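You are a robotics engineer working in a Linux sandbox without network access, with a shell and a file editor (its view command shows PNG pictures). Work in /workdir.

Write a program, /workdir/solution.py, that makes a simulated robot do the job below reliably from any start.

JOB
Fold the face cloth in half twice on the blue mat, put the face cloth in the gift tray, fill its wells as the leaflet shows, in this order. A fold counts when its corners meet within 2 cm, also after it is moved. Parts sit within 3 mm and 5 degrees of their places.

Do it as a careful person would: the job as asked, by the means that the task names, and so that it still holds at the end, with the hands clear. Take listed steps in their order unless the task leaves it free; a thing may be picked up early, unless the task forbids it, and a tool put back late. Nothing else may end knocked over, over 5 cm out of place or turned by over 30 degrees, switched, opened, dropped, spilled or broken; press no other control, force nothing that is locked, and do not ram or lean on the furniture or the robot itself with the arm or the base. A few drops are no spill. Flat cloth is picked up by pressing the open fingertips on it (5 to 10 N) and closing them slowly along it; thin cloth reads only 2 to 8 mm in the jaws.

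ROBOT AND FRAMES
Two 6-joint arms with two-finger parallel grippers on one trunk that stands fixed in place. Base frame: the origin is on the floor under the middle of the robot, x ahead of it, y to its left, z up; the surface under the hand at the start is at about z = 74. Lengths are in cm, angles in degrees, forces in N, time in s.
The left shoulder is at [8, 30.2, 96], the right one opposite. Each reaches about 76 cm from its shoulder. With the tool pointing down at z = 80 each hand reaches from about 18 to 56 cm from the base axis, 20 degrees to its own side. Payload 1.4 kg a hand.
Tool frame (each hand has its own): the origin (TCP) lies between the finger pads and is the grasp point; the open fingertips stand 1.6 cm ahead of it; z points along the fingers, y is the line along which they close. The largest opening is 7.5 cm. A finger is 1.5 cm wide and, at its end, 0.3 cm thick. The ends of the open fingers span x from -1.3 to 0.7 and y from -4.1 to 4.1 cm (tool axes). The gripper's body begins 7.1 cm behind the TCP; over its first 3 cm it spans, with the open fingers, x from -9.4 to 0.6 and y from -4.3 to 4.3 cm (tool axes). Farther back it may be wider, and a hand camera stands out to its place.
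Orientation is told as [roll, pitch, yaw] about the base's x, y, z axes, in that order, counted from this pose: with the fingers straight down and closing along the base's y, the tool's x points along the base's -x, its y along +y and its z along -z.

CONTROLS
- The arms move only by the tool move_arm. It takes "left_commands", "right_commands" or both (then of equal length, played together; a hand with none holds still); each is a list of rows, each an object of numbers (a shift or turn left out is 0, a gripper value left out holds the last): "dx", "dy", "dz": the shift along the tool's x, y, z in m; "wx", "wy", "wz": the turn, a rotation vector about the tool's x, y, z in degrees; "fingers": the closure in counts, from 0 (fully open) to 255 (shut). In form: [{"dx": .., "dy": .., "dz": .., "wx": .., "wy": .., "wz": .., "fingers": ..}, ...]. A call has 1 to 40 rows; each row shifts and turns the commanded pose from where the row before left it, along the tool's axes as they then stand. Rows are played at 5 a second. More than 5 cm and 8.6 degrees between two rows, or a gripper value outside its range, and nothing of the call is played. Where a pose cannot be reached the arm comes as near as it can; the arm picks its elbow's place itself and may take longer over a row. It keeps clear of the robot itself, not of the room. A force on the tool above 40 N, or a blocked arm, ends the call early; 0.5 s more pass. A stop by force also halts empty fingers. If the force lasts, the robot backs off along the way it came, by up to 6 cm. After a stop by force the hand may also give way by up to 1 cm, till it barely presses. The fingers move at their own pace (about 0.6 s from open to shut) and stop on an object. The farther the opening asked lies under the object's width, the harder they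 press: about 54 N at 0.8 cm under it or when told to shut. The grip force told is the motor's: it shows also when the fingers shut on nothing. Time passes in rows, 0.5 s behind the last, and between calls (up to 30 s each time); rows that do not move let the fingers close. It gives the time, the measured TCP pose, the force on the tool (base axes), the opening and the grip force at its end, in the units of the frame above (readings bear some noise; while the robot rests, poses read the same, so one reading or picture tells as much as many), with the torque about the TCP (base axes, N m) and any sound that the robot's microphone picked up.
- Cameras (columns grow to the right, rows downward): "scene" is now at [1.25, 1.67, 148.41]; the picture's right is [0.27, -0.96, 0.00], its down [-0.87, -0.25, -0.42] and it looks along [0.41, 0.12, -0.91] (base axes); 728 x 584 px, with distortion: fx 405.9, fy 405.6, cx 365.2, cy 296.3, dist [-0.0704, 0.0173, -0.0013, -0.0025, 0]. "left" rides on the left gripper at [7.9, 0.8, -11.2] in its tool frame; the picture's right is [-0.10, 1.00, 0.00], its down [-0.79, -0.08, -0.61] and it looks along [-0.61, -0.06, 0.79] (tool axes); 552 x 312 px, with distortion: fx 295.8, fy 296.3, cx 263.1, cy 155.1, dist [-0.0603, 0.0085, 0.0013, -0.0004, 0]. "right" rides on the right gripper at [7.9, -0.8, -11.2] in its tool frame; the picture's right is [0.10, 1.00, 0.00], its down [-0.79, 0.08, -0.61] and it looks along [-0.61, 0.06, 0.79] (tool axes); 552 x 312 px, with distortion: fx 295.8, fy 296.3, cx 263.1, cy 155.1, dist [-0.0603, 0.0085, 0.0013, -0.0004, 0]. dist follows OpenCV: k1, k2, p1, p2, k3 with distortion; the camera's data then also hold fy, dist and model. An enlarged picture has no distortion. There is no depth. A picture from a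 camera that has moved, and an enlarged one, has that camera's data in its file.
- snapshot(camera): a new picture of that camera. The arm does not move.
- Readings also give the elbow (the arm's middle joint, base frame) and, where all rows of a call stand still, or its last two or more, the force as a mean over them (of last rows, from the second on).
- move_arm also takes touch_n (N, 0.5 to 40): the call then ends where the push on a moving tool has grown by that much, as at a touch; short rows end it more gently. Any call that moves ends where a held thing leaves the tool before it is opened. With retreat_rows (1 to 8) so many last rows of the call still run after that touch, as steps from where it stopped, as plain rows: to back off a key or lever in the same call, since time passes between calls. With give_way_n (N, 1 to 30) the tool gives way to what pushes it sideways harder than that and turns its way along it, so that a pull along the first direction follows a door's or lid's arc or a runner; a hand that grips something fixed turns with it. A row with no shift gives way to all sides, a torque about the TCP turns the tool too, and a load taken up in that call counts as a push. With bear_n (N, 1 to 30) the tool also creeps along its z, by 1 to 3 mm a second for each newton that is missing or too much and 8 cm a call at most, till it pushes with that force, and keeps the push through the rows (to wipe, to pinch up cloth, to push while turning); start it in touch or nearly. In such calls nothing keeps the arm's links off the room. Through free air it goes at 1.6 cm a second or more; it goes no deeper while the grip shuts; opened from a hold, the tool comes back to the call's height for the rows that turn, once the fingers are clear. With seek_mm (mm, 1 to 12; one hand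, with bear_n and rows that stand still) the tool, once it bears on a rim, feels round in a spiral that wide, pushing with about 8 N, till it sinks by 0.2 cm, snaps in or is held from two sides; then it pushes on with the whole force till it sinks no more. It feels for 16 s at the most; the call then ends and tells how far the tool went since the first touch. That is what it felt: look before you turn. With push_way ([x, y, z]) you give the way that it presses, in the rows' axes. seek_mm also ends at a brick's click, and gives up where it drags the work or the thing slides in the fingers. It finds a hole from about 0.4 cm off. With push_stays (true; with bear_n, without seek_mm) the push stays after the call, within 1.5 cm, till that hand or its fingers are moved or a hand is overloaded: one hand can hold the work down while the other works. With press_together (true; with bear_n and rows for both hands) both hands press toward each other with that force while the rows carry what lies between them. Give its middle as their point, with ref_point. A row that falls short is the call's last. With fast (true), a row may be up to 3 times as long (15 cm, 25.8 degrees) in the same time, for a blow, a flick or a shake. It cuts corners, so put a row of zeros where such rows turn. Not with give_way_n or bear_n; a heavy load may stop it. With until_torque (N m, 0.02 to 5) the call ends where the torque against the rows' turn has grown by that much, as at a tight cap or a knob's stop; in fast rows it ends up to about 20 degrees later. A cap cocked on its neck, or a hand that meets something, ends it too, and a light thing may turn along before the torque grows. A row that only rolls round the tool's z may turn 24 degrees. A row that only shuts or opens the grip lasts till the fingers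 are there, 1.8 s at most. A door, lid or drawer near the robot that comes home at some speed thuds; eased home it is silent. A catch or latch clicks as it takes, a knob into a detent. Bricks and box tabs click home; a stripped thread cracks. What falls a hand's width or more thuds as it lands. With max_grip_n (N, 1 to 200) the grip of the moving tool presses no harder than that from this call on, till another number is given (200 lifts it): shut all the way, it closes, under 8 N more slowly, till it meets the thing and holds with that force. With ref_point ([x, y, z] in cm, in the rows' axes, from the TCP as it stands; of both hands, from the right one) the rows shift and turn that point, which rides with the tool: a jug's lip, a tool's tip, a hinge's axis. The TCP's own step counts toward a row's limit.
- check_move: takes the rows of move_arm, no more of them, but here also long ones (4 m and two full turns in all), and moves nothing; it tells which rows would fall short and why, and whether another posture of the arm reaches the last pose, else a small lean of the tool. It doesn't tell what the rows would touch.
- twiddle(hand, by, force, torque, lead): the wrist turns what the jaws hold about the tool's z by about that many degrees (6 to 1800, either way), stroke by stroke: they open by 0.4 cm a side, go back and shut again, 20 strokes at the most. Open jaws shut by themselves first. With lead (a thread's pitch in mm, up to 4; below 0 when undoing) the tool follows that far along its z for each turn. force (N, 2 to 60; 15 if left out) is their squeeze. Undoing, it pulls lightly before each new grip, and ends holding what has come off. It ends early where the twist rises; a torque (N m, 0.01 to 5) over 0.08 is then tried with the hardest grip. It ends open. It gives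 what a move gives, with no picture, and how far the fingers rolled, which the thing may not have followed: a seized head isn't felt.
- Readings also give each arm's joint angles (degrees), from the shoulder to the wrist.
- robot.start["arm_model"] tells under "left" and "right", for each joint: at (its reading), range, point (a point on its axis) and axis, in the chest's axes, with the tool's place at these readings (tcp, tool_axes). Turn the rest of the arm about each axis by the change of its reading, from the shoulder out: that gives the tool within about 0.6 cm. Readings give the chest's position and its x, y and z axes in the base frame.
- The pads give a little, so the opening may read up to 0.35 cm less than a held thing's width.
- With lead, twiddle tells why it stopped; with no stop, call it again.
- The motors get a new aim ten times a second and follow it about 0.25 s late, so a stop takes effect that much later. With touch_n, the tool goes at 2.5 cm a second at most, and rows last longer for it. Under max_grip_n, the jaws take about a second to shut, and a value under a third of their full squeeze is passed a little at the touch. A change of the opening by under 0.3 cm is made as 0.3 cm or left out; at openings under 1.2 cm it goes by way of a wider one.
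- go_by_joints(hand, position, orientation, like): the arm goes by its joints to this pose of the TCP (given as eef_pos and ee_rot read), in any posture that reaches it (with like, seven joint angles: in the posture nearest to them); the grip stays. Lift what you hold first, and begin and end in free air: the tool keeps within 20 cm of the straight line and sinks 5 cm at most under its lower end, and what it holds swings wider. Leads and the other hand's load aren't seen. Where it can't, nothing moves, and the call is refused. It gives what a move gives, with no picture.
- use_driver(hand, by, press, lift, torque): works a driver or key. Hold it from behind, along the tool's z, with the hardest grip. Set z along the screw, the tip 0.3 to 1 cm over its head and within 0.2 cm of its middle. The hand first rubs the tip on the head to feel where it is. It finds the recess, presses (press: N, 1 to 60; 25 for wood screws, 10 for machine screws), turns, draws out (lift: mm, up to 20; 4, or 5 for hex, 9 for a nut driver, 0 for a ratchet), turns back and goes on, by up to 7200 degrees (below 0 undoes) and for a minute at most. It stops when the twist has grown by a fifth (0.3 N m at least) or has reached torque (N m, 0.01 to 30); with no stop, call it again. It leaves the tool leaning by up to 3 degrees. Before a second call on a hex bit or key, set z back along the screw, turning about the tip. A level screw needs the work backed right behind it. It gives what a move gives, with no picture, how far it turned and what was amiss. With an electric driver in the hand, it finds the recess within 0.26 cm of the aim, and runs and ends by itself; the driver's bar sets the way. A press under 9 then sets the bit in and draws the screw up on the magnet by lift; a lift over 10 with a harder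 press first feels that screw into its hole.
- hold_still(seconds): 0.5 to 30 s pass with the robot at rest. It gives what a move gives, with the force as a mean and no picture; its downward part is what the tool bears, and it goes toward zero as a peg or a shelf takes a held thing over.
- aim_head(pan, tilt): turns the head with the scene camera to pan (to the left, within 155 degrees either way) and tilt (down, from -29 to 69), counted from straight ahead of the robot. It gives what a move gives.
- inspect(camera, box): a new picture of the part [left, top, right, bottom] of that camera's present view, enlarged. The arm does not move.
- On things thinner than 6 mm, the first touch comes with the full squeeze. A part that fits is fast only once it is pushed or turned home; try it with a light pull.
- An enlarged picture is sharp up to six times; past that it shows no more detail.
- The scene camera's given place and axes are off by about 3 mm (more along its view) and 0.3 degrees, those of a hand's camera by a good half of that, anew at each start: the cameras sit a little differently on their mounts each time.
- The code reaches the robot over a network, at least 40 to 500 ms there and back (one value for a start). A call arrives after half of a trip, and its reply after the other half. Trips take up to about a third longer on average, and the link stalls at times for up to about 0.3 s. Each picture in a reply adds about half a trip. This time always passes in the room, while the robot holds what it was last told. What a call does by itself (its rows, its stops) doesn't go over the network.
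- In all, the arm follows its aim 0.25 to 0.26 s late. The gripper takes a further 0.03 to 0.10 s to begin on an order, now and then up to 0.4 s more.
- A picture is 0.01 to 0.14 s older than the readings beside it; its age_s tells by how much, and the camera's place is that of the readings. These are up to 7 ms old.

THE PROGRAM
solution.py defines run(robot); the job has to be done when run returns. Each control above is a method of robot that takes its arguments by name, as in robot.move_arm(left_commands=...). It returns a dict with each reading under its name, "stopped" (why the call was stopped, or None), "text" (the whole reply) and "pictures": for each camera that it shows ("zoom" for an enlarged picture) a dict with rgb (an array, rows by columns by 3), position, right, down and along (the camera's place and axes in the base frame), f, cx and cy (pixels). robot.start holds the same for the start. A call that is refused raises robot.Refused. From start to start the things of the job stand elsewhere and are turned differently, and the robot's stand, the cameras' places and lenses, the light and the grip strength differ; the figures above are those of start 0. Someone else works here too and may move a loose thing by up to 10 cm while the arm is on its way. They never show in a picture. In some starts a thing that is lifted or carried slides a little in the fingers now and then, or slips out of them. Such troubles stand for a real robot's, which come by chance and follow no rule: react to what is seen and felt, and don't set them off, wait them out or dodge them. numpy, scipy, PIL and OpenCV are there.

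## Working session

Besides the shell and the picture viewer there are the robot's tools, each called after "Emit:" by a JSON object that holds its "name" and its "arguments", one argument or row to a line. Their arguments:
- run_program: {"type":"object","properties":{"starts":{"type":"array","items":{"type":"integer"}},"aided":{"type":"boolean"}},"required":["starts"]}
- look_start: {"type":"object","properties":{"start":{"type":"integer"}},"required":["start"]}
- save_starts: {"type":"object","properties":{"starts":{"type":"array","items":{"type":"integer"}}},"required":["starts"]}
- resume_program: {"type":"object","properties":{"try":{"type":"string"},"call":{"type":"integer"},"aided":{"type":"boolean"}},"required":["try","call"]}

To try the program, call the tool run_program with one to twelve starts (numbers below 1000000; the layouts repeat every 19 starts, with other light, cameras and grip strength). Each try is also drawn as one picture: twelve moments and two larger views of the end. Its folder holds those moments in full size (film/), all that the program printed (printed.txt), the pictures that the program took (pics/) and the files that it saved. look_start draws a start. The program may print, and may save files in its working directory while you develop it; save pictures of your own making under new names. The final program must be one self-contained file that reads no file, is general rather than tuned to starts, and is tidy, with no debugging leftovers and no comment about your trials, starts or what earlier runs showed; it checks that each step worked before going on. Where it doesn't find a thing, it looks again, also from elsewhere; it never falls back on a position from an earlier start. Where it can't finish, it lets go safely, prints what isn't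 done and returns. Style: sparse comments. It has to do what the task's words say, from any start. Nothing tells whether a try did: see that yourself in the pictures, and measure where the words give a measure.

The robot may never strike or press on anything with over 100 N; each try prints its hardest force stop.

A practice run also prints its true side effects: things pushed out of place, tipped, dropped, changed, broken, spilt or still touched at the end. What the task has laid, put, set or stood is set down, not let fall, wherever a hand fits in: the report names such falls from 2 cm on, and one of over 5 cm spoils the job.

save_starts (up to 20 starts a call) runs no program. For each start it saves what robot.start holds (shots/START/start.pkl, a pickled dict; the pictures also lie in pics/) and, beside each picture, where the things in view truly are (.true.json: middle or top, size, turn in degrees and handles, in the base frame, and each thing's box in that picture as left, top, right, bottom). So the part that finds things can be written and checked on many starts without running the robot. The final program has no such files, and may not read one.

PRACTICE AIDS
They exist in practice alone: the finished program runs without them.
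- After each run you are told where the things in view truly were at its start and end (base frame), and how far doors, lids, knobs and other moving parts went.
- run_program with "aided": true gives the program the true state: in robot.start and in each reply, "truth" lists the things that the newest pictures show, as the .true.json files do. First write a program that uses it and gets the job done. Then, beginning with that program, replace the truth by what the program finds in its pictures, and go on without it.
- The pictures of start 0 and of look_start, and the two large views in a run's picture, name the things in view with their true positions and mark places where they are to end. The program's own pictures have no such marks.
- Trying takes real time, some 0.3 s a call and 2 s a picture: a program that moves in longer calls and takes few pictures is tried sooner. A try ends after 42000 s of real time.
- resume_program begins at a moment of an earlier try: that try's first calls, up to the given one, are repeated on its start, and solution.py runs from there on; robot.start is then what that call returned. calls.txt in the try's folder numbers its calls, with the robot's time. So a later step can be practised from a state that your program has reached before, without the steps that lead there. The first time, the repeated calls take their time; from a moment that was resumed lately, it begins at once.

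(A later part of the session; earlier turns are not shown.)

```bash
cd /workdir; cat src/b_kin.py src/e_colour.py src/f_goods.py
```

```text
class Kinematics:
    """Closed-form joint angles of one arm, with the link sizes taken from the robot's arm model."""

    def __init__(self, model, chest):
        pts = np.array(model['point'], float) + chest
        axes = np.array(model['axis'], float)
        q = np.array(model['at'], float)
        tcp = np.array(model['tcp'], float) + chest
        tool = np.array(model['tool_axes'], float).T
        self.limits = np.array(model['range'], float)[[0, 1, 3, 4, 5, 6]]
        self.sign = np.sign(axes[0][2])
        self.base = at(pts[0], pts[1][2])
        self.offset = dist(pts[1], self.base)
        self.upper, self.fore = dist(pts[1], pts[3]), dist(pts[3], pts[4])
        fore = pts[4] - pts[3]
        self.crook = q[1] + q[3] - np.degrees(np.arctan2(fore @ way(self.sign * q[0]), fore[2]))
        wrist = pts[5] + axes[5] * ((pts[6] - pts[5]) @ axes[5])
        self.link = dist(wrist, pts[4])
        self.wrist = tool.T @ (wrist - tcp)

    def chain(self, p, R):
        """Each joint's angle, point and axis, for one pose of the tool or many."""
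        def ray(angle):
            return out * np.sin(angle)[..., None] + UP * np.cos(angle)[..., None]
        wrist, z = p + R @ self.wrist, R[..., 2]
        az = heading(wrist - self.base)
        out, side = way(az), way(az + 90)
        pitch = np.arctan2(dot(z, out), z[..., 2]) % (2 * np.pi)
        shoulder, knuckle = self.base + self.offset * out, wrist - self.link * ray(pitch)
        span = knuckle - shoulder
        bend = np.arccos(np.clip((dot(span, span) - self.upper ** 2 - self.fore ** 2) / (2 * self.upper * self.fore), -1, 1))
        lift = np.arctan2(dot(span, out), span[..., 2]) - np.arctan2(np.sin(bend), self.upper / self.fore + np.cos(bend))
        across = unit(side - z * dot(side, z)[..., None])
        roll = np.arctan2(dot(np.cross(across, R[..., 1]), z), dot(across, R[..., 1]))
        angles = np.degrees(np.stack([self.sign * np.radians(az), lift, bend, pitch - lift - bend,
                                      -self.sign * np.arcsin(np.clip(dot(z, side), -1, 1)), self.sign * roll], -1))
        points = [self.base, shoulder, shoulder + self.upper * ray(lift), knuckle, wrist, wrist]
        return angles + [0, 0, self.crook, -self.crook, 90, 0], points, [UP, side, side, side, np.cross(across, z), z]

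    def margin(self, p, R):
        """How far, in degrees, the nearest joint is from its end; below zero when out of reach."""
        q, points, _ = self.chain(p, R)
        room = np.minimum(q - self.limits[:, 0], self.limits[:, 1] - q).min(-1)
        return np.minimum(room, 6.0 * (self.upper + self.fore - 0.6 - dist(points[1], points[3])))

    def within_reach(self, p, R):
        """The nearest pose that leaves the joints a little room."""
        x = np.zeros(6)
        for _ in range(6):
            tries = x + 0.05 * np.eye(7)[:, 1:]
            room = self.margin(p + tries[:, :3], from_rotvec(4 * tries[:, 3:]) @ R)
            if room[0] > 1.5:
                break
            slope = (room[1:] - room[0]) / 0.05
            x += slope * (1.6 - room[0]) / (slope @ slope + 1)
        return p + x[:3], from_rotvec(4 * x[3:]) @ R

    def polar(self, p, R):
        az = heading(p - self.base)
        z = turn(UP, -az) @ R[:, 2]
        swing = unit(np.cross(-UP, z)) * np.degrees(np.arccos(np.clip(-z[2], -1, 1)))
        twist = heading(from_rotvec(-swing) @ turn(UP, -az) @ -R[:, 0])
        return np.array([az, dist(p[:2], self.base[:2]), p[2], twist, *swing[:2]])

    def pose(self, polar):
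        az, r, z, twist = np.moveaxis(np.asarray(polar, float)[..., :4], -1, 0)
        swing = from_rotvec(at(np.asarray(polar)[..., 4:], 0))
        return at(self.base + way(az) * r[..., None], z), turn(UP, az) @ swing @ turn(UP, twist) @ DOWN_POSE

    def arc(self, start, goal, count):
        """Poses on a swing round the arm's base, on which no joint passes its end."""
        return self.pose(np.linspace(self.polar(*start), self.polar(*goal), count + 1)[1:])


def grip_axes(yaw, lean=0.0, tip=0.0):
    """Fingers down, turned by yaw; lean swings them along the pads, tip across them."""
    return turn(UP, yaw) @ turn([0, -1, 0], lean) @ turn([1, 0, 0], tip) @ DOWN_POSE


def tipped(yaw, lean, toward, tip):
    """As grip_axes, with the fingers swung by tip toward that heading."""
    return turn(way(toward - 90), tip) @ grip_axes(yaw, lean)


# Colours as log ratios to the mat's, with the range of their shading and the tolerance of their hue.
PALETTE = {
    'mat': ((0.0, 0.0, 0.0), (-0.7, 0.15), 0.06),
    'cream': ((0.74, 0.5, 0.24), (-0.75, 0.1), 0.06),
    'white': ((0.85, 0.66, 0.47), (-0.2, 0.3), 0.05),
    'wood': ((0.66, 0.3, -0.1), (-0.3, 0.15), 0.07),
    'brown': ((0.3, -0.12, -0.6), (-0.8, 0.2), 0.08),
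    'amber': ((0.3, -0.7, -1.7), (-0.6, 0.3), 0.25),
    'cyan': ((0.2, 0.5, 0.5), (-0.9, 0.25), 0.09),
    'purple': ((0.55, 0.1, 0.35), (-1.0, 0.2), 0.1),
    'black': ((-0.5, -0.66, -0.8), (-1.0, 0.3), 0.1),
}
COLOURS = list(PALETTE)


def mat_colour(view, area):
    """The colour of the bluest large part of that area of the picture."""
    px = cv2.blur(view.rgb, (5, 5))[area > 0].astype(float)
    blue = np.log((px[:, 2] + 10) / (px[:, 0] + 10))
    lo, hi = np.percentile(blue, (70, 92))
    return np.median(px[(blue >= lo) & (blue <= hi)], 0)


def exposed_like(view, mat):
    """The mat's colour at this picture's exposure."""
    px = cv2.blur(view.rgb, (5, 5))[::3, ::3].reshape(-1, 3).astype(float) + 1
    gain = px[:, 0] / mat[0]
    off = np.abs(np.log(px / np.minimum(gain[:, None] * mat + 1, 256))).max(1)
    same = (off < 0.07) & (px[:, 0] < 240) & (px[:, 0] > 30)
    return mat * np.percentile(gain[same], 60) if same.mean() > 0.02 else mat * 125 / mat[0]


def colour_shares(view, mat):
    """For each pixel, how likely each colour of the palette is."""
    levels = np.log(np.arange(48) * 255 / 47 + 8).astype(np.float32)
    table = np.stack(np.meshgrid(levels, levels, levels, indexing='ij'), -1).reshape(-1, 3)
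    mat, likely = exposed_like(view, mat), []
    for ratio, (dark, light), tolerance in PALETTE.values():
        cost = np.inf
        for shade in np.linspace(dark, light, 7):
            d = table - np.log(np.minimum(mat * np.exp(np.add(ratio, shade)), 255) + 8).astype(np.float32)
            level = d.mean(1)
            cost = np.minimum(cost, (((d - level[:, None]) ** 2).sum(1)) / tolerance ** 2 + (level / 0.15) ** 2)
        likely.append((1 + cost / 4) ** -3)
    likely = np.stack(likely, -1)
    likely /= 0.5 * (likely.max(1) + likely.sum(1))[:, None] + 0.004
    index = np.round(cv2.GaussianBlur(view.rgb, (0, 0), 0.8) * (47 / 255)).astype(int) @ [48 * 48, 48, 1]
    return dict(zip(COLOURS, np.moveaxis(likely[index], -1, 0).copy()))


class Good:
    """A thing to be packed: its edges and the colours of its skin, about its middle, with z up."""

    def __init__(self, name, size, handle, cue, rests):
        self.name, self.size, self.handle, self.cue = name, np.array(size, float), handle, cue
        self.round = size[0] == size[1]
        self.rests = [from_rotvec(r) for r in rests]
        self.edges, self.skin = [], []

    def rim(self, radius, z, below, above):
        """A ring between two faces, each given by the slope of its normal."""
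        for a in np.linspace(0, 360, int(14 * radius), endpoint=False):
            normals = [way(a) * np.cos(np.radians(s)) + UP * np.sin(np.radians(s)) for s in (below, above)]
            self.edges.append((way(a) * radius + UP * z, way(a + 90), *normals, np.zeros(3)))

    def barrel(self, radius, low, high, colours):
        for a in range(0, 360, 15):
            for z in np.linspace(low, high, int((high - low) / 0.6) + 2)[1:-1]:
                self.edges.append((way(a) * radius + UP * z, UP, way(a - 7.5), way(a + 7.5), np.ones(3)))
                if a % 30 == 0:
                    self.skin.append((way(a) * radius + UP * z, way(a), colours))

    def disc(self, radius, z, colours):
        for p in np.vstack([circle(0.8 * radius, n=12), circle(0.4 * radius, n=6)]):
            self.skin.append((at(p, z), UP * np.sign(z), colours))

    def line(self, a, b, one, other):
        a, b = np.array(a, float), np.array(b, float)
        n = int(dist(a, b) / 0.5)
        self.edges += [(a + (b - a) * (i + 0.5) / n, unit(b - a), one, other, np.zeros(3)) for i in range(n)]

    def block(self, half, lift, colours):
        axes, half = np.eye(3), np.array(half, float)
        for i in range(3):
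            u, v, w = (axes[(i + k) % 3] for k in range(3))
            for s in (-1, 1):
                for t in (-1, 1):
                    mid = (s * v + t * w) * (half - 0.03) + UP * lift
                    self.line(mid - u * (half - 0.2), mid + u * (half - 0.2), s * v, t * w)
                for a in np.linspace(-1, 1, int(half @ v / 0.45) + 1):
                    for b in np.linspace(-1, 1, int(half @ w / 0.45) + 1):
                        p = s * u * half + (a * v + b * w) * (half - 0.4) + UP * lift
                        self.skin.append((p, s * u, colours(p, s * u)))

    def done(self):
        self.points, self.tangents, self.one, self.other, smooth = np.array(self.edges, np.float32).swapaxes(0, 1)
        self.smooth = smooth[:, 0] > 0
        self.spots, self.normals = (np.array([s[k] for s in self.skin], np.float32) for k in (0, 1))
        self.paints = {c: np.array([s[2] == c for s in self.skin]) for c in {s[2] for s in self.skin} if c}
        self.hull = np.vstack([self.points[~self.smooth], self.spots])
        self.corners = self.hull[np.unique((self.hull @ grid(*[(-1, -0.4, 0, 0.4, 1)] * 3).T).argmax(0))]
        return self

    def extent(self, direction):
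        """Its size along one of its own axes, or across a round one."""
        return self.size[np.argmax(np.abs(direction))]

    def levelled(self, R):
        """The nearest axes with which it lies still on a level top."""
        up = R[:, np.argmax(abs(R[2]))]
        if self.round:
            up = R[:, 2] if abs(R[2, 2]) > 0.7 else unit(UP - R[:, 2] * R[2, 2])
        up = up * np.sign(up[2])
        return turn(np.cross(up, UP), np.degrees(np.arccos(min(up[2], 1)))) @ R


def make_goods():
    """The goods, in the leaflet's order."""
    upright, on_side, over = (0, 0, 0), (90, 0, 0), (180, 0, 0)
    tin = Good('tin', (4.6, 4.6, 2.8), 0.5, 'white cream', (upright, on_side, over))
    tin.rim(2.22, 1.38, 0, 90), tin.rim(2.24, -1.4, -90, 0)
    tin.barrel(2.24, -1.4, 1.4, ''), tin.disc(2.1, 1.4, 'white cream'), tin.disc(2.1, -1.4, '')

    fizzer = Good('fizzer', (3.8, 3.8, 3.2), 0.3, 'cyan', (upright, on_side))
    fizzer.rim(1.84, 1.11, 0, 80), fizzer.rim(1.87, -1.54, -90, 0)
    fizzer.barrel(1.86, -1.6, 1.2, 'cyan'), fizzer.disc(1.6, 1.45, 'cyan white'), fizzer.disc(1.7, -1.6, 'cyan white')

    bottle = Good('bottle', (3.2, 3.2, 7.6), 0.0, 'amber', (upright, on_side))
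    bottle.rim(1.6, -3.77, -90, 0), bottle.rim(1.57, 1.12, 0, 25), bottle.rim(0.96, 3.77, 0, 90), bottle.rim(0.96, 2.28, 0, 0)
    bottle.barrel(1.57, -3.8, 1.2, 'amber cream'), bottle.barrel(0.94, 2.3, 3.8, 'black')
    bottle.disc(0.95, 3.8, 'black'), bottle.disc(1.5, -3.8, 'amber')
    bottle.skin += [(way(a) * 1.45 + UP * z, way(a) + 0.4 * UP, 'amber') for a in range(0, 360, 20) for z in (0.8, 1.3)]

    soap = Good('soap', (6.4, 2.4, 4.6), 0.8, 'purple', (upright, on_side, (0, 90, 0)))
    soap.block((3.2, 1.2, 2.3), 0, lambda p, n: 'cream white' if abs(p[0]) < 1.7 else 'purple')
    for x in (-1.77, 1.77):
        for s in (-1, 1):
            soap.line((x, s * 1.2, -2.2), (x, s * 1.2, 2.2), [0, s, 0], [0, s, 0])
            soap.line((x, -1.1, s * 2.3), (x, 1.1, s * 2.3), s * UP, s * UP)

    brush = Good('brush', (7.2, 2.6, 3.5), -0.05, 'bristles', (upright, on_side, over))
    brush.block((3.6, 1.3, 1.13), -0.58, lambda p, n: '' if n[2] > 0 else 'brown wood')
    brush.skin += [((0.75 * i, 0.72 * j, 1.8), UP, 'tips') for i in range(-4, 5) for j in (-1, 0, 1)]
    brush.skin += [((0.75 * i, 0.6 * j, 1.2), unit([0, j, 0.3]), 'bristles') for i in range(-4, 5) for j in (-1, 1)]
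    return [g.done() for g in (tin, fizzer, bottle, brush, soap)]


class Sight:
    """A picture made ready for matching the goods; nothing shows below the floor."""

    def __init__(self, view, mat, near, hidden=None, floor=0.0, sharpest=22.0):
        scale = view.f[0] / dist(view.pos, near)
        self.view = view.scaled(min(1.0, sharpest / scale))
        self.scale = min(scale, sharpest)
        self.open = np.ones((self.view.h, self.view.w), np.float32)
        if hidden is not None:
            self.open -= cv2.resize(hidden, (self.view.w, self.view.h), interpolation=cv2.INTER_NEAREST)
        self.open[[0, -1]] = self.open[:, [0, -1]] = 0
        self.floor = floor
        self.maps = colour_shares(self.view, mat)
        light = cv2.GaussianBlur(np.log(self.view.rgb.astype(np.float32) + 25), (0, 0), 0.9)
        gy, gx = np.gradient(light, axis=(0, 1))
        power = (gx * gx + gy * gy).sum(-1) + 0.035 ** 2
        self.maps['slant'] = np.dstack([(gx * gx - gy * gy).sum(-1) / power, 2 * (gx * gy).sum(-1) / power])
        grey = light.mean(-1)
        spots = self.soften(grey, 0.1) - self.soften(grey, 0.35)
        self.maps['tips'] = np.clip(spots / 0.12, -0.5, 1) * np.minimum(1, self.get('white cream', 0) + 0.3)
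        self.maps['bristles'] = np.clip(self.soften(np.minimum(abs(spots), 0.15), 0.4) / 0.1, 0, 1) ** 2

    def soften(self, image, blur):
        return cv2.GaussianBlur(image, (0, 0), max(0.3, blur * self.scale))

    def get(self, names, blur):
        if (names, blur) not in self.maps:
            image = sum(self.maps[n] for n in names.split())
            if names == 'tips':
                image = ndi.maximum_filter(image, 1 + 2 * int(2.2 * blur * self.scale))
            image = self.soften(image, blur)
            self.maps[names, blur] = image * np.hypot(1, 0.75 * blur * self.scale) if names == 'slant' else np.minimum(image, 1)
        return self.maps[names, blur]

    def match(self, good, places, axes, blur):
        """How well the edges and the colours agree, for each of these poses."""
        axes, places = np.asarray(axes, np.float32), np.asarray(places, np.float32)[:, None]
        eye = (self.view.pos.astype(np.float32) - places) @ axes
        back = axes.swapaxes(1, 2)
        a, b = (((eye - good.points) * n).sum(-1) > 0 for n in (good.one, good.other))
        points, spots = good.points @ back + places, good.spots @ back + places
        px = self.view.project(points)
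        t = self.view.project(points + 0.1 * good.tangents @ back) - px
        weight = np.where(good.smooth, a ^ b, a | b) * sample(self.open, px) * (points[..., 2] > self.floor)
        slant = sample(self.get('slant', blur), px)
        agree = -(slant[..., 0] * (t[..., 0] ** 2 - t[..., 1] ** 2) + slant[..., 1] * 2 * t[..., 0] * t[..., 1])
        agree = np.tanh(1.5 * agree / ((t * t).sum(-1) + 0.1))
        edges = (agree * weight).sum(1) / (weight.sum(1) + 3)
        px = self.view.project(spots)
        facing = np.clip(((eye - good.spots) * good.normals).sum(-1) / np.linalg.norm(eye, axis=-1), 0, 0.5)
        facing, total, count = facing * sample(self.open, px) * (spots[..., 2] > self.floor), 0, 0
        for paint, which in good.paints.items():
            seen = facing[:, which].sum(1) + 1.5
            total += (sample(self.get(paint, blur / 2), px[:, which]) * facing[:, which]).sum(1) / seen
            count += 1 - 1.5 / seen
        return edges, (total + 0.05) / (count + 0.2)

    def score(self, good, places, axes, blur):
        edges, colours = self.match(good, places, axes, blur)
        return edges + 0.6 * colours


def climb(score, x, spread, blurs, count=160):
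    """Finds the best x nearby: random trials, drawn ever closer round the best ones."""
    dice, x, spread = np.random.default_rng(0), np.array(x, float), np.array(spread, float)
    shape = np.diag(spread ** 2)
    for blur in blurs:
        trials = np.vstack([x, dice.multivariate_normal(x, shape, count)])
        best = trials[np.argsort(-score(trials, blur))[:count // 8]]
        weights = np.linspace(1, 0.2, len(best))
        shape = 0.3 * shape + 0.7 * np.cov((best - x).T, aweights=weights) + 0.25 * np.outer(best[0] - x, best[0] - x)
        x = np.average(best, 0, weights)
    return x, float(score(x[None], blurs[-1])[0])


class Found:
    """A good as it was seen."""

    def __init__(self, good, p, R, score=0.0):
        self.good, self.p, self.R, self.score = good, p, R, score

    def solid(self):
        return self.good.hull @ self.R.T + self.p


def free_fit(sights, found, axes, spread, blurs, trust=0.01):
    """The pose nearby that fits best, shifted along and turned about these axes by about that spread."""
    def poses(x):
        return found.p + x[:, :3] * spread[:3] @ axes.T, from_rotvec(x[:, 3:] * spread[3:] @ axes.T) @ found.R

    def score(x, blur):
        return np.mean([sight.score(found.good, *poses(x), blur) for sight in sights], 0) - trust * np.sqrt(1 + dot(x, x)) + trust
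    x, value = climb(score, np.zeros(6), np.ones(6), blurs)
    return Found(found.good, *(a[0] for a in poses(x[None])), value)


def resting(good, rest, x, board):
    """Poses from rows of (x, y, yaw, two tilts), let down on the mat and the board, and how unlikely each is."""
    axes = from_rotvec(x[:, 2:3] * UP) @ rest
    places = np.c_[x[:, :2], np.full(len(x), MAT_Z)]
    outline = board.footprint()
    off = outside_by(outline, places)
    tilt = np.c_[x[:, 3:], np.zeros(len(x))]
    hull = good.hull @ axes.swapaxes(1, 2)
    edge = (off > -0.3) & (outside_by(outline, hull + places[:, None]).min(1) < 0.3)
    axes = from_rotvec(tilt * edge[:, None]) @ axes
    hull = good.hull @ axes.swapaxes(1, 2)
    on_mat = -hull[..., 2].min(1)
    on_board = np.where(outside_by(outline, hull + places[:, None]) < 0, board.HEIGHT - hull[..., 2], 0).max(1)
    places[:, 2] += np.maximum(on_mat, on_board)
    gap = np.where(edge & (off > 0.3), np.minimum(abs(on_mat - on_board), np.linalg.norm(tilt, axis=1) / 10 + (on_board > on_mat)), 0)
    return places, axes, 0.08 * gap + (1e-3 if good.round else 3e-3) * np.linalg.norm(tilt, axis=1)


def settle_fit(sights, good, rest, x, board, spread, blurs):
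    def score(x, blur):
        places, axes, odd = resting(good, rest, x, board)
        return np.mean([s.score(good, places, axes, blur) for s in sights], 0) - odd - 0.06 * (rest[2, 2] < 0.9)
    x, value = climb(score, x, spread, blurs)
    places, axes, _ = resting(good, rest, x[None], board)
    return Found(good, places[0], axes[0], value)


def refit(sights, found, board, spread, blurs):
    rest = found.good.levelled(found.R)
    return settle_fit(sights, found.good, rest, np.r_[found.p[:2], 0, to_rotvec(found.R @ rest.T)[:2]], board, spread, blurs)


def seek_good(sight, good, board, allowed, count=5):
    """The likeliest poses of a good in the picture, best first."""
    cue = sight.get(good.cue, 0.9) - 0.7 * sight.get(good.cue, 3.0)
    rows, cols = np.nonzero((cue == ndi.maximum_filter(cue, int(3 * sight.scale))) & (cue > 0.03) & (sight.open > 0))
    peaks = sight.view.on_level(np.c_[cols, rows], MAT_Z + 2.8)
    order = np.argsort(-cue[rows, cols])
    seeds = []
    for peak in peaks[order][allowed(peaks[order])][:count]:
        for k, rest in enumerate(good.rests):
            upright = abs(rest[2, 2]) > 0.9
            yaws = [0] if good.round and upright else np.arange(0, 180 if good.name == 'soap' or upright else 360, 15)
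            steps = np.arange(-1.8, 1.9, 0.6)
            x = np.stack(np.meshgrid(peak[0] + steps, peak[1] + steps, yaws, 0, 0), -1).reshape(-1, 5)
            places, axes, _ = resting(good, rest, x, board)
            value = sight.score(good, places, axes, 0.3)
            seeds.append((value.max(), k, x[value.argmax()]))
    seeds.sort(key=lambda s: -s[0])
    seeds = [s for s in seeds if s[1] == 0][:2] + [s for s in seeds if s[1] > 0][:3]
    found = [settle_fit([sight], good, good.rests[k], x, board, (0.4, 0.4, 7, 10, 10), (0.25, 0.2, 0.15, 0.12, 0.08, 0.08))
             for _, k, x in seeds]
    return sorted(found, key=lambda f: -f.score)
```

```bash
cd /workdir; cat src/h_room.py src/i_worker.py; cat src/g_clothsee.py
```

```text
FINGERTIP = np.array([-0.1, 0.0, 1.6])
CAMERA = np.array([7.9, 0.0, -11.2])
# Along a finger: z, the least and the greatest x, and the thickness.
FINGER = np.array([[-7.2, -9.0, 0.7, 2.6], [-4.3, -7.0, 0.7, 2.6], [-1.2, -2.6, 0.5, 0.8], [1.65, -0.6, 0.35, 0.35]])


def finger_solids(opening):
    """The two fingers and the gripper's body in tool axes, each as the corners of a convex solid."""
    finger = np.vstack([grid((low, high), (opening / 2, opening / 2 + thick), [z]) for z, low, high, thick in FINGER])
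    return [finger, finger * [1, -1, 1], grid((-9.4, 0.8), (-4.4, 4.4), (-6.3, -8.0))]


def finger_points(opening):
    levels = np.array([1.65, 0.8, 0, -1.2, -2.3, -3.3, -4.3, -5.7, -7.2])
    slices = zip(levels, *(np.interp(levels, FINGER[:, 0], FINGER[:, k]) for k in (1, 2, 3)))
    finger = np.vstack([grid(np.linspace(low, high, 2 + int((high - low) / 1.6)), (opening / 2, opening / 2 + thick), [z])
                        for z, low, high, thick in slices])
    return np.vstack([finger, finger * [1, -1, 1]])


def hand_balls():
    """The rest of the hand as rows of x, y, z and radius."""
    body = grid(np.linspace(-8.2, -0.6, 5), np.linspace(-3.1, 3.1, 4), [-8.3], [1.6])
    return np.vstack([body, [[-4.4, 0, -12.5, 5.0], [-4.4, 0, -16.6, 4.5], [4.0, 0, -12.5, 2.0], [8.0, 0, -11.8, 2.4]]])


def outline_round(points):
    flat = np.asarray(points, np.float32)[:, :2].copy()
    return cv2.approxPolyDP(cv2.convexHull(flat), 0.08, True)[:, 0].astype(float)


class Room:
    """What stands on and round the table, as upright prisms."""
    BALLS = hand_balls()

    def __init__(self):
        self.prisms = {}
        self.put('stand', [at(rectangle((20, 42), (-3.5, 0)), 89.5)])

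    def put(self, name, solids):
        self.prisms[name] = [(outline_round(solid), solid[:, 2].max()) for solid in solids]

    def gap(self, points, radii=0.0, but=(), far=4.0):
        """How far, up to far, each set of points or balls is from the nearest thing."""
        gaps, radii = np.full(points.shape[:-1], far), np.broadcast_to(radii, points.shape[:-1])
        for name, prisms in self.prisms.items():
            for outline, top in prisms if name not in but else ():
                reach = (radii + far)[..., None]
                near = ((points < at(outline.max(0), top) + reach) & (points > at(outline.min(0), 0) - reach)).all(-1)
                apart = np.maximum(outside_by(outline, points[near]), points[near][:, 2] - top) - radii[near]
                gaps[near] = np.minimum(gaps[near], apart)
        return gaps.min(-1)

    def clearance(self, hand, p, R, opening, but=(), load=None):
        """The gap between the arm, with the tool at each of these poses, and the things."""
        def placed(points):
            return points @ R.swapaxes(-1, -2) + p[..., None, :]
        _, _, elbow, knuckle, _, _ = hand.kin.chain(p, R)[1]
        arm = np.stack([knuckle, 0.75 * knuckle + 0.25 * elbow, 0.5 * (knuckle + elbow)], -2)
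        balls = np.concatenate([placed(self.BALLS[:, :3]), arm], -2)
        radii = np.r_[self.BALLS[:, 3], 5.0, 4.5, 4.5]
        fingers = finger_points(opening)
        gaps = [self.gap(balls, radii, but) - 0.4, self.gap(placed(fingers), 0.0, but),
                (balls[..., 2] - radii).min(-1) - MAT_Z - 0.4, placed(fingers[fingers[:, 2] < -3])[..., 2].min(-1) - MAT_Z]
        return np.min(gaps + ([] if load is None else [self.gap(placed(load), 0.0, but), placed(load)[..., 2].min(-1) - MAT_Z]), 0)

    def ease(self, hand, p, R, opening, but=(), load=None):
        """The lesser of that gap and the room left in the joints, at six degrees to the cm."""
        ease = np.atleast_1d(hand.margin(p, R) / 6)
        p, R, fit = p.reshape(-1, 3), R.reshape(-1, 3, 3), ease.reshape(-1)
        reached = np.nonzero(fit > 0)[0]
        for some in np.array_split(reached, 1 + len(reached) // 500) if len(reached) else ():
            fit[some] = np.minimum(fit[some], self.clearance(hand, p[some], R[some], opening, but, load))
        return fit.reshape(ease.shape)


class Worker(Body):
    """The robot at the table: what it has seen there, and its ways between the things."""
    PARKED = {'left': (102, 33, 99, 0, 0, 0), 'right': (-35, 24, 98, 0, 0, 0)}
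    GAZE = (24, 58)

    def __init__(self, robot):
        super().__init__(robot)
        self.room = Room()
        self.view = self.mat = self.mat_front = self.mat_area = self.back = self.tray = self.board = None
        self.cloth_packed = False
        self.goods, self.found, self.packed = make_goods(), {}, []

    def raised(self, hand, pose, z):
        """That pose, lifted to at least z and drawn in as far as the arm needs for it."""
        polar = hand.kin.polar(*pose)
        if polar[2] >= z:
            return pose
        x = grid(np.arange(0, 12, 1.5), np.arange(0, 31, 10))
        x = x[np.argsort(x[:, 0] + x[:, 1] / 5)]
        polar[2] = z
        p, R = hand.kin.pose(polar - x[:, :1] * [0, 1, 0, 0, 0, 0] - x[:, 1:] * [0, 0, 0, 0, 0, 1])
        best = np.minimum(hand.margin(p, R), 2.5).argmax()
        return p[best], R[best]

    def route(self, hand, p, R):
        """The way up, and the way round and down to this pose, just high enough to clear everything."""
        hand.resync()
        load, enough = (None, 1.5) if hand.load is None else (hand.load.points, 1.1)
        for z in np.arange(MAT_Z + 3, MAT_Z + 27, 1.5 if load is None else 0.6):
            start, goal = self.raised(hand, hand.aim, z), self.raised(hand, (p, R), z)
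            gaps = self.room.clearance(hand, *hand.kin.arc(start, goal, 48), hand.opening, (), load)
            if gaps.min() > enough or gaps.min() > min(gaps[0], gaps[-1]) - 0.2 and z > MAT_Z + 12:
                break
        count = 1 + int(max(dist(start[0], goal[0]) / 6, np.linalg.norm(to_rotvec(start[1].T @ goal[1])) / 22,
                            abs(hand.kin.polar(*start)[3] - hand.kin.polar(*goal)[3]) / 22))
        return [start] * (start is not hand.aim), list(zip(*hand.kin.arc(start, goal, count))) + [(p, R)] * int(goal[0][2] > p[2] + 0.01)

    def travel(self, hand, p, R):
        up, onward = self.route(hand, p, R)
        if up:
            self.move({hand: up})
            self.settle([hand], 0.4, 1)
        self.move({hand: onward}, step=4.3 if hand.load is None else 3.1)

    def parked(self, hand):
        return dist(hand.p, hand.kin.pose(self.PARKED[hand.name])[0]) < 3

    def park(self, *hands):
        paths = {hand: sum(self.route(hand, *hand.kin.pose(self.PARKED[hand.name])), [])
                 for hand in hands or self.hands if not self.parked(hand)}
        if paths:
            length = max(map(len, paths.values()))
            self.move({hand: path + path[-1:] * (length - len(path)) for hand, path in paths.items()})

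    def look(self, gaze=GAZE):
        self.robot.aim_head(pan=gaze[0], tilt=gaze[1])
        self.view = self.snap()
        self.mat = mat_colour(self.view, cover(self.view, [at(rectangle((18, 35), (42, 20)), MAT_Z)]))
        blue = colour_shares(self.view, self.mat)['mat']
        strip = grid(np.arange(20.5, 40, 0.25), np.arange(-5, 45, 1.0), [MAT_Z]).reshape(-1, 50, 3)
        rows = sample(blue, self.view.project(strip)).mean(1)
        self.mat_front = strip[np.argmax(rows > 0.6 * rows.max()), 0, 0]
        patches = ndi.label(ndi.binary_opening(blue > 0.5, iterations=2))[0]
        largest = patches == 1 + np.bincount(patches.ravel(), minlength=2)[1:].argmax()
        self.mat_area = outline_round(self.view.on_level(np.argwhere(largest)[::7, ::-1], MAT_Z))

    def find_wooden(self, kind, known=None):
        for guess, enough in [(copy.copy(known), 0.6)] * (known is not None) + [(None, 0.5)]:
            thing = guess or search_wooden(self.snap(), kind)
            view = self.zoom(self.view, thing.box(), 10)
            if fit_wooden(view, thing, (10, 6, 4, 3, 2), self.arms_in(view)) > enough:
                return thing
        raise Mishap('the %s is not to be seen' % kind.__name__.lower())

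    def find_tray(self):
        self.tray = self.find_wooden(Tray, self.tray)
        self.room.put('tray', self.tray.solids())
        for name in self.packed:
            self.place(self.seated(self.found[name].good))
        self.room.put('cloth', self.cloth_solid())
        self.back = max(59.0, self.tray.box()[:, 0].max() + 2)
        self.room.put('leaflet', [at(rectangle((15, 45), (self.back + 15 + step / 3, 10)), MAT_Z + step + 6) for step in (0, 6, 12, 18, 24)])

    def cloth_solid(self):
        return [self.tray.world(grid((-14.7, 1.7), (-8.2, 8.2), (0.5, 4.0)))] * self.cloth_packed

    def seated(self, good):
        return Found(good, self.tray.well(good.name) + UP * good.size[2] / 2, turn(UP, self.tray.pose[2] + 90))

    def find_board(self):
        self.board = self.find_wooden(Board, self.board)
        self.room.put('board', [self.board.box()])

    def place(self, found):
        self.found[found.good.name] = found
        self.room.put(found.good.name, [found.solid()])

    def sight(self, points, floor=0.0):
        """An enlarged picture of these points, made ready for matching the goods."""
        view = self.zoom(self.view, points, 12)
        return Sight(view, self.mat, np.reshape(points, (-1, 3)).mean(0), self.arms_in(view), floor)

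    def find_goods(self):
        """Follows up the goods that are not yet packed, and searches for those that are not where they were."""
        loose = [good for good in self.goods if good.name not in self.packed]
        known = [self.found[good.name] for good in loose if good.name in self.found]
        sight = self.sight(np.vstack([found.solid() for found in known])) if known else None
        for before in known:
            found = refit([sight], before, self.board, (0.3, 0.3, 3, 3, 3), (0.2, 0.15, 0.1, 0.08, 0.08))
            self.place(found)
            if found.score < max(0.45, 0.65 * before.score):
                del self.found[found.good.name]
        lost = [good for good in loose if good.name not in self.found]
        if lost:
            sight = self.sight([[16, 24, 74], [58, 24, 80], [16, 76, 74], [58, 76, 80]])
        for good in lost:
            self.place(seek_good(sight, good, self.board, lambda p: (p[:, 0] > 12) & (p[:, 0] < 58) & (p[:, 1] < 82) & (p[:, 1] > 24))[0])

    def survey(self):
        self.find_tray()
        self.find_board()
        self.find_goods()

    def fingers_in(self, view, hand, more=()):
        return cover(view, [solid @ hand.R.T + hand.p for solid in finger_solids(hand.opening)] + list(more), 5)

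    def arms_in(self, view):
        """A mask of the arms in a picture of the scene camera."""
        cube, solids = grid((-1, 1), (-1, 1), (-1, 1)), []
        for hand in self.hands:
            joints = hand.kin.chain(hand.p, hand.R)[1][1:5]
            solids += [np.vstack([a + 4.5 * cube, b + 4.5 * cube]) for a, b in zip(joints, joints[1:])]
            parts = finger_solids(hand.opening) + [CAMERA + 2 * cube, hand.kin.wrist + UP * 3 + 4.5 * cube]
            parts += [] if hand.load is None else [hand.load.points]
            solids += [part @ hand.R.T + hand.p for part in parts]
        return cover(view, solids, 2)

    def sight_tray(self, hand, view, hidden):
        """Puts a hand camera's picture in its true place by the tray in it; None if the tray is not where it was."""
        spread = 2.5 if len(hand.looks) > 1 else 7.5
        placed = place_camera(view, self.tray, hidden, spread, np.array([0.8 * spread] * 3 + [0.27 * spread] * 3))
        if placed is None or placed[2] < 60 or placed[3] < 0.55:
            return None
        return view.shifted(placed[0]), placed[1]

    def view_tray(self, hand):
        """Looks at the tray with the wrist turned three ways, and more if a look fails."""
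        x = grid(np.arange(-180, 180, 15), np.arange(-10, 41, 10), (-20, 0, 20), (22, 26, 30, 34), (2, 8))
        R = grip_axes(*x[:, :3].T)
        gaze = R @ unit([-0.55, 0, 0.84])
        p = self.tray.world(x[:, 4:] * [1, 0, 0]) - gaze * x[:, 3:4] - R @ CAMERA
        fit = np.nonzero((p[:, 2] > MAT_Z + 9) & (self.room.ease(hand, p, R, 7.5) > 1.9))[0]
        roll = hand.kin.chain(p[fit], R[fit])[0][:, 5]
        cost = x[fit, 3] / 8 + 3 * gaze[fit, 2] + abs(x[fit, 2]) / 60 - x[fit, 4] / 12
        for tried, wanted in enumerate((-70, 0, 70, 35, -35)):
            if len(hand.looks) >= 3 or tried - len(hand.looks) > 1 or not len(fit):
                break
            best = fit[np.argmin(cost + abs(roll - wanted) / 20)]
            self.travel(hand, p[best], R[best])
            view = self.snap(hand)
            placed = self.sight_tray(hand, view, self.fingers_in(view, hand))
            if placed:
                hand.learn(*placed)
        self.park(hand)

    def calibrate(self):
        """Learns both arms' errors; looks taken while the tray was moved are thrown away."""
        for hand in self.hands:
            for _ in range(3):
                before = self.tray.box()
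                self.view_tray(hand)
                self.find_tray()
                if dist(before, self.tray.box()).max() < 0.4 and len(hand.looks) > 1:
                    break
                hand.fault, hand.looks = np.zeros(18), []
            else:
                raise Mishap('the %s camera does not make out the tray' % hand.name)


CLOTH_SIDE = 27.6
CLOTH_TOP = MAT_Z + 0.6


def cloth_and_mat(view, mat):
    """For each pixel, how likely it shows cloth, and the mat; in deep shade the two differ by hue alone."""
    shares = colour_shares(view, mat)
    rgb = cv2.GaussianBlur(view.rgb, (0, 0), 1.2) + 4.0
    warmth = np.log(rgb[..., 0] / rgb[..., 1] * mat[1] / mat[0])
    shade = rgb[..., 1] < 0.75 * exposed_like(view, mat)[1]
    cloth = shares['cream'] + shares['purple'] + shares['white'] + 0.5 * shares['wood']
    return np.maximum(cloth, shade & (warmth > 0.16)), np.maximum(shares['mat'], shade & (warmth < 0.07))


def cloth_mask(view, mat, area, on_wood):
    """The largest patch of cloth within that area of the picture."""
    cloth = sum(map(colour_shares(view, mat).get, ('cream', 'purple', 'white'))) if on_wood else cloth_and_mat(view, mat)[0]
    mask = ndi.binary_opening((cloth > 0.4) & (area > 0)).astype(np.uint8)
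    slit = cv2.getStructuringElement(cv2.MORPH_ELLIPSE, (1 + 2 * int(0.7 * view.f[0] / (view.pos[2] - MAT_Z)),) * 2)
    patches, count = ndi.label(cv2.morphologyEx(mask, cv2.MORPH_CLOSE, slit))
    if not count:
        return np.zeros_like(area)
    best = 1 + ndi.sum(cloth, patches, np.arange(1, count + 1)).argmax()
    return ndi.binary_fill_holes(patches == best).astype(np.uint8)


def outline_of(view, mask, levels=(CLOTH_TOP,), gap=0.2):
    """The outline, anticlockwise and evenly spaced, of a slab that fills the mask on each of these levels."""
    rows, cols = np.nonzero(mask[::4, ::4])
    if len(rows) < 20:
        return np.zeros((0, 2))
    seen = view.on_level(4 * np.c_[cols, rows], levels[0])[:, :2]
    cell, low = 0.08, seen.min(0) - 2
    x, y = np.meshgrid(*(np.arange(a, min(b, a + 60), cell) for a, b in zip(low, seen.max(0) + 2)))
    plan = np.min([sample(mask * 255, view.project(at(np.dstack([x, y]), z))) for z in levels], 0)
    contours = cv2.findContours((plan > 127).astype(np.uint8), cv2.RETR_EXTERNAL, cv2.CHAIN_APPROX_NONE)[0]
    if not contours or max(map(len, contours)) < 60:
        return np.zeros((0, 2))
    points = ndi.gaussian_filter1d(low + cell * max(contours, key=len)[:, 0], 1, axis=0, mode='wrap')
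    if cv2.contourArea(points.astype(np.float32), True) < 0:
        points = points[::-1]
    run = np.r_[0, np.cumsum(np.linalg.norm(np.diff(points, axis=0), axis=1))]
    return np.stack([np.interp(np.arange(0, run[-1], gap), run, c) for c in points.T], -1)


def edge_offsets(view, cloth, mat, ends, out, z, span=3.0):
    """How far out from the line between these ends the cloth meets the mat, at each end; None where too little shows."""
    runs, steps = np.linspace(0.03, 0.97, 48), np.arange(-span, span, 0.05)
    px = view.project(at(ends[0] + runs[:, None, None] * (ends[1] - ends[0]) + steps[:, None] * out[:2], z))
    inside, outside = (ndi.uniform_filter1d(sample(share.astype(np.float32), px), 12, axis=1) for share in (cloth, mat))
    score = np.minimum(inside[:, :-16], outside[:, 16:]) + 0.2 * (inside[:, :-16] - inside[:, 16:] - abs(inside[:, 8:-8] - 0.5))
    seen = score.max(1) > 0.65
    runs, offsets = runs[seen], steps[8:-8][score.argmax(1)][seen]
    if len(runs) < 12 or np.ptp(runs) < 0.4:
        return None
    return least_squares(lambda x: x[0] + (x[1] - x[0]) * runs - offsets, [np.median(offsets)] * 2, loss='cauchy', f_scale=0.15).x


def fit_line(points):
    """A point on the best line, its direction (as the points run), and the points' scatter."""
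    mean = points.mean(0)
    _, s, vt = np.linalg.svd(points - mean, full_matrices=False)
    return mean, vt[0] * np.sign(vt[0] @ (points[-1] - points[0])), s[1] / np.sqrt(len(points))


def crossing(one, other):
    return one[0] + one[1] * np.linalg.lstsq(np.c_[one[1], -other[1]], other[0] - one[0], rcond=None)[0][0]


class Corner:
    """A corner of an outline: its place, the headings of its two sides, and how far it is from a crisp right angle."""

    def __init__(self, outline, i, reach=17):
        ring = np.roll(outline, -i, 0)
        ahead, behind = fit_line(ring[2:reach]), fit_line(ring[-2:-reach:-1])
        self.p, self.run = crossing(ahead, behind), 0.2 * i
        self.ahead, self.behind = heading(ahead[1]), heading(behind[1])
        self.angle = (self.behind - self.ahead) % 360
        self.blunt = np.linalg.norm(ring[np.arange(-4, 5)] - self.p, axis=1).min()
        self.flaw = abs(self.angle - 88) / 30 + self.blunt / 0.3 + (ahead[2] + behind[2]) / 0.15


def corners_of(outline):
    if len(outline) < 60:
        return []
    before, after = outline - np.roll(outline, 8, 0), np.roll(outline, -8, 0) - outline
    bend = np.degrees(np.arctan2(before[:, 0] * after[:, 1] - before[:, 1] * after[:, 0], (before * after).sum(1)))
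    peaks = np.nonzero((bend > 45) & (bend == ndi.maximum_filter1d(bend, 13, mode='wrap')))[0]
    return sorted((Corner(outline, i) for i in peaks), key=lambda c: c.flaw)


def quad_of(outline, ahead):
    """The near right, far right, far left and near left corners of a nearly square-cornered outline, or None."""
    if len(outline) < 100:
        return None
    ahead += wrap(cv2.minAreaRect(outline.astype(np.float32))[2] - ahead, 90)
    sides = []
    for out in ahead + np.array([-90, 0, 90, 180]):
        depth, across = outline @ way(out)[:2], outline @ way(out + 90)[:2]
        middle = abs(across - (across.max() + across.min()) / 2) < 0.38 * np.ptp(across)
        side = middle & (depth > (depth.max() + depth.min()) / 2)
        if side.sum() < 10:
            return None
        sides.append(fit_line(outline[side]))
    if max(side[2] for side in sides) > 0.8:
        return None
    return np.array([crossing(sides[k - 1], sides[k]) for k in range(4)])
```

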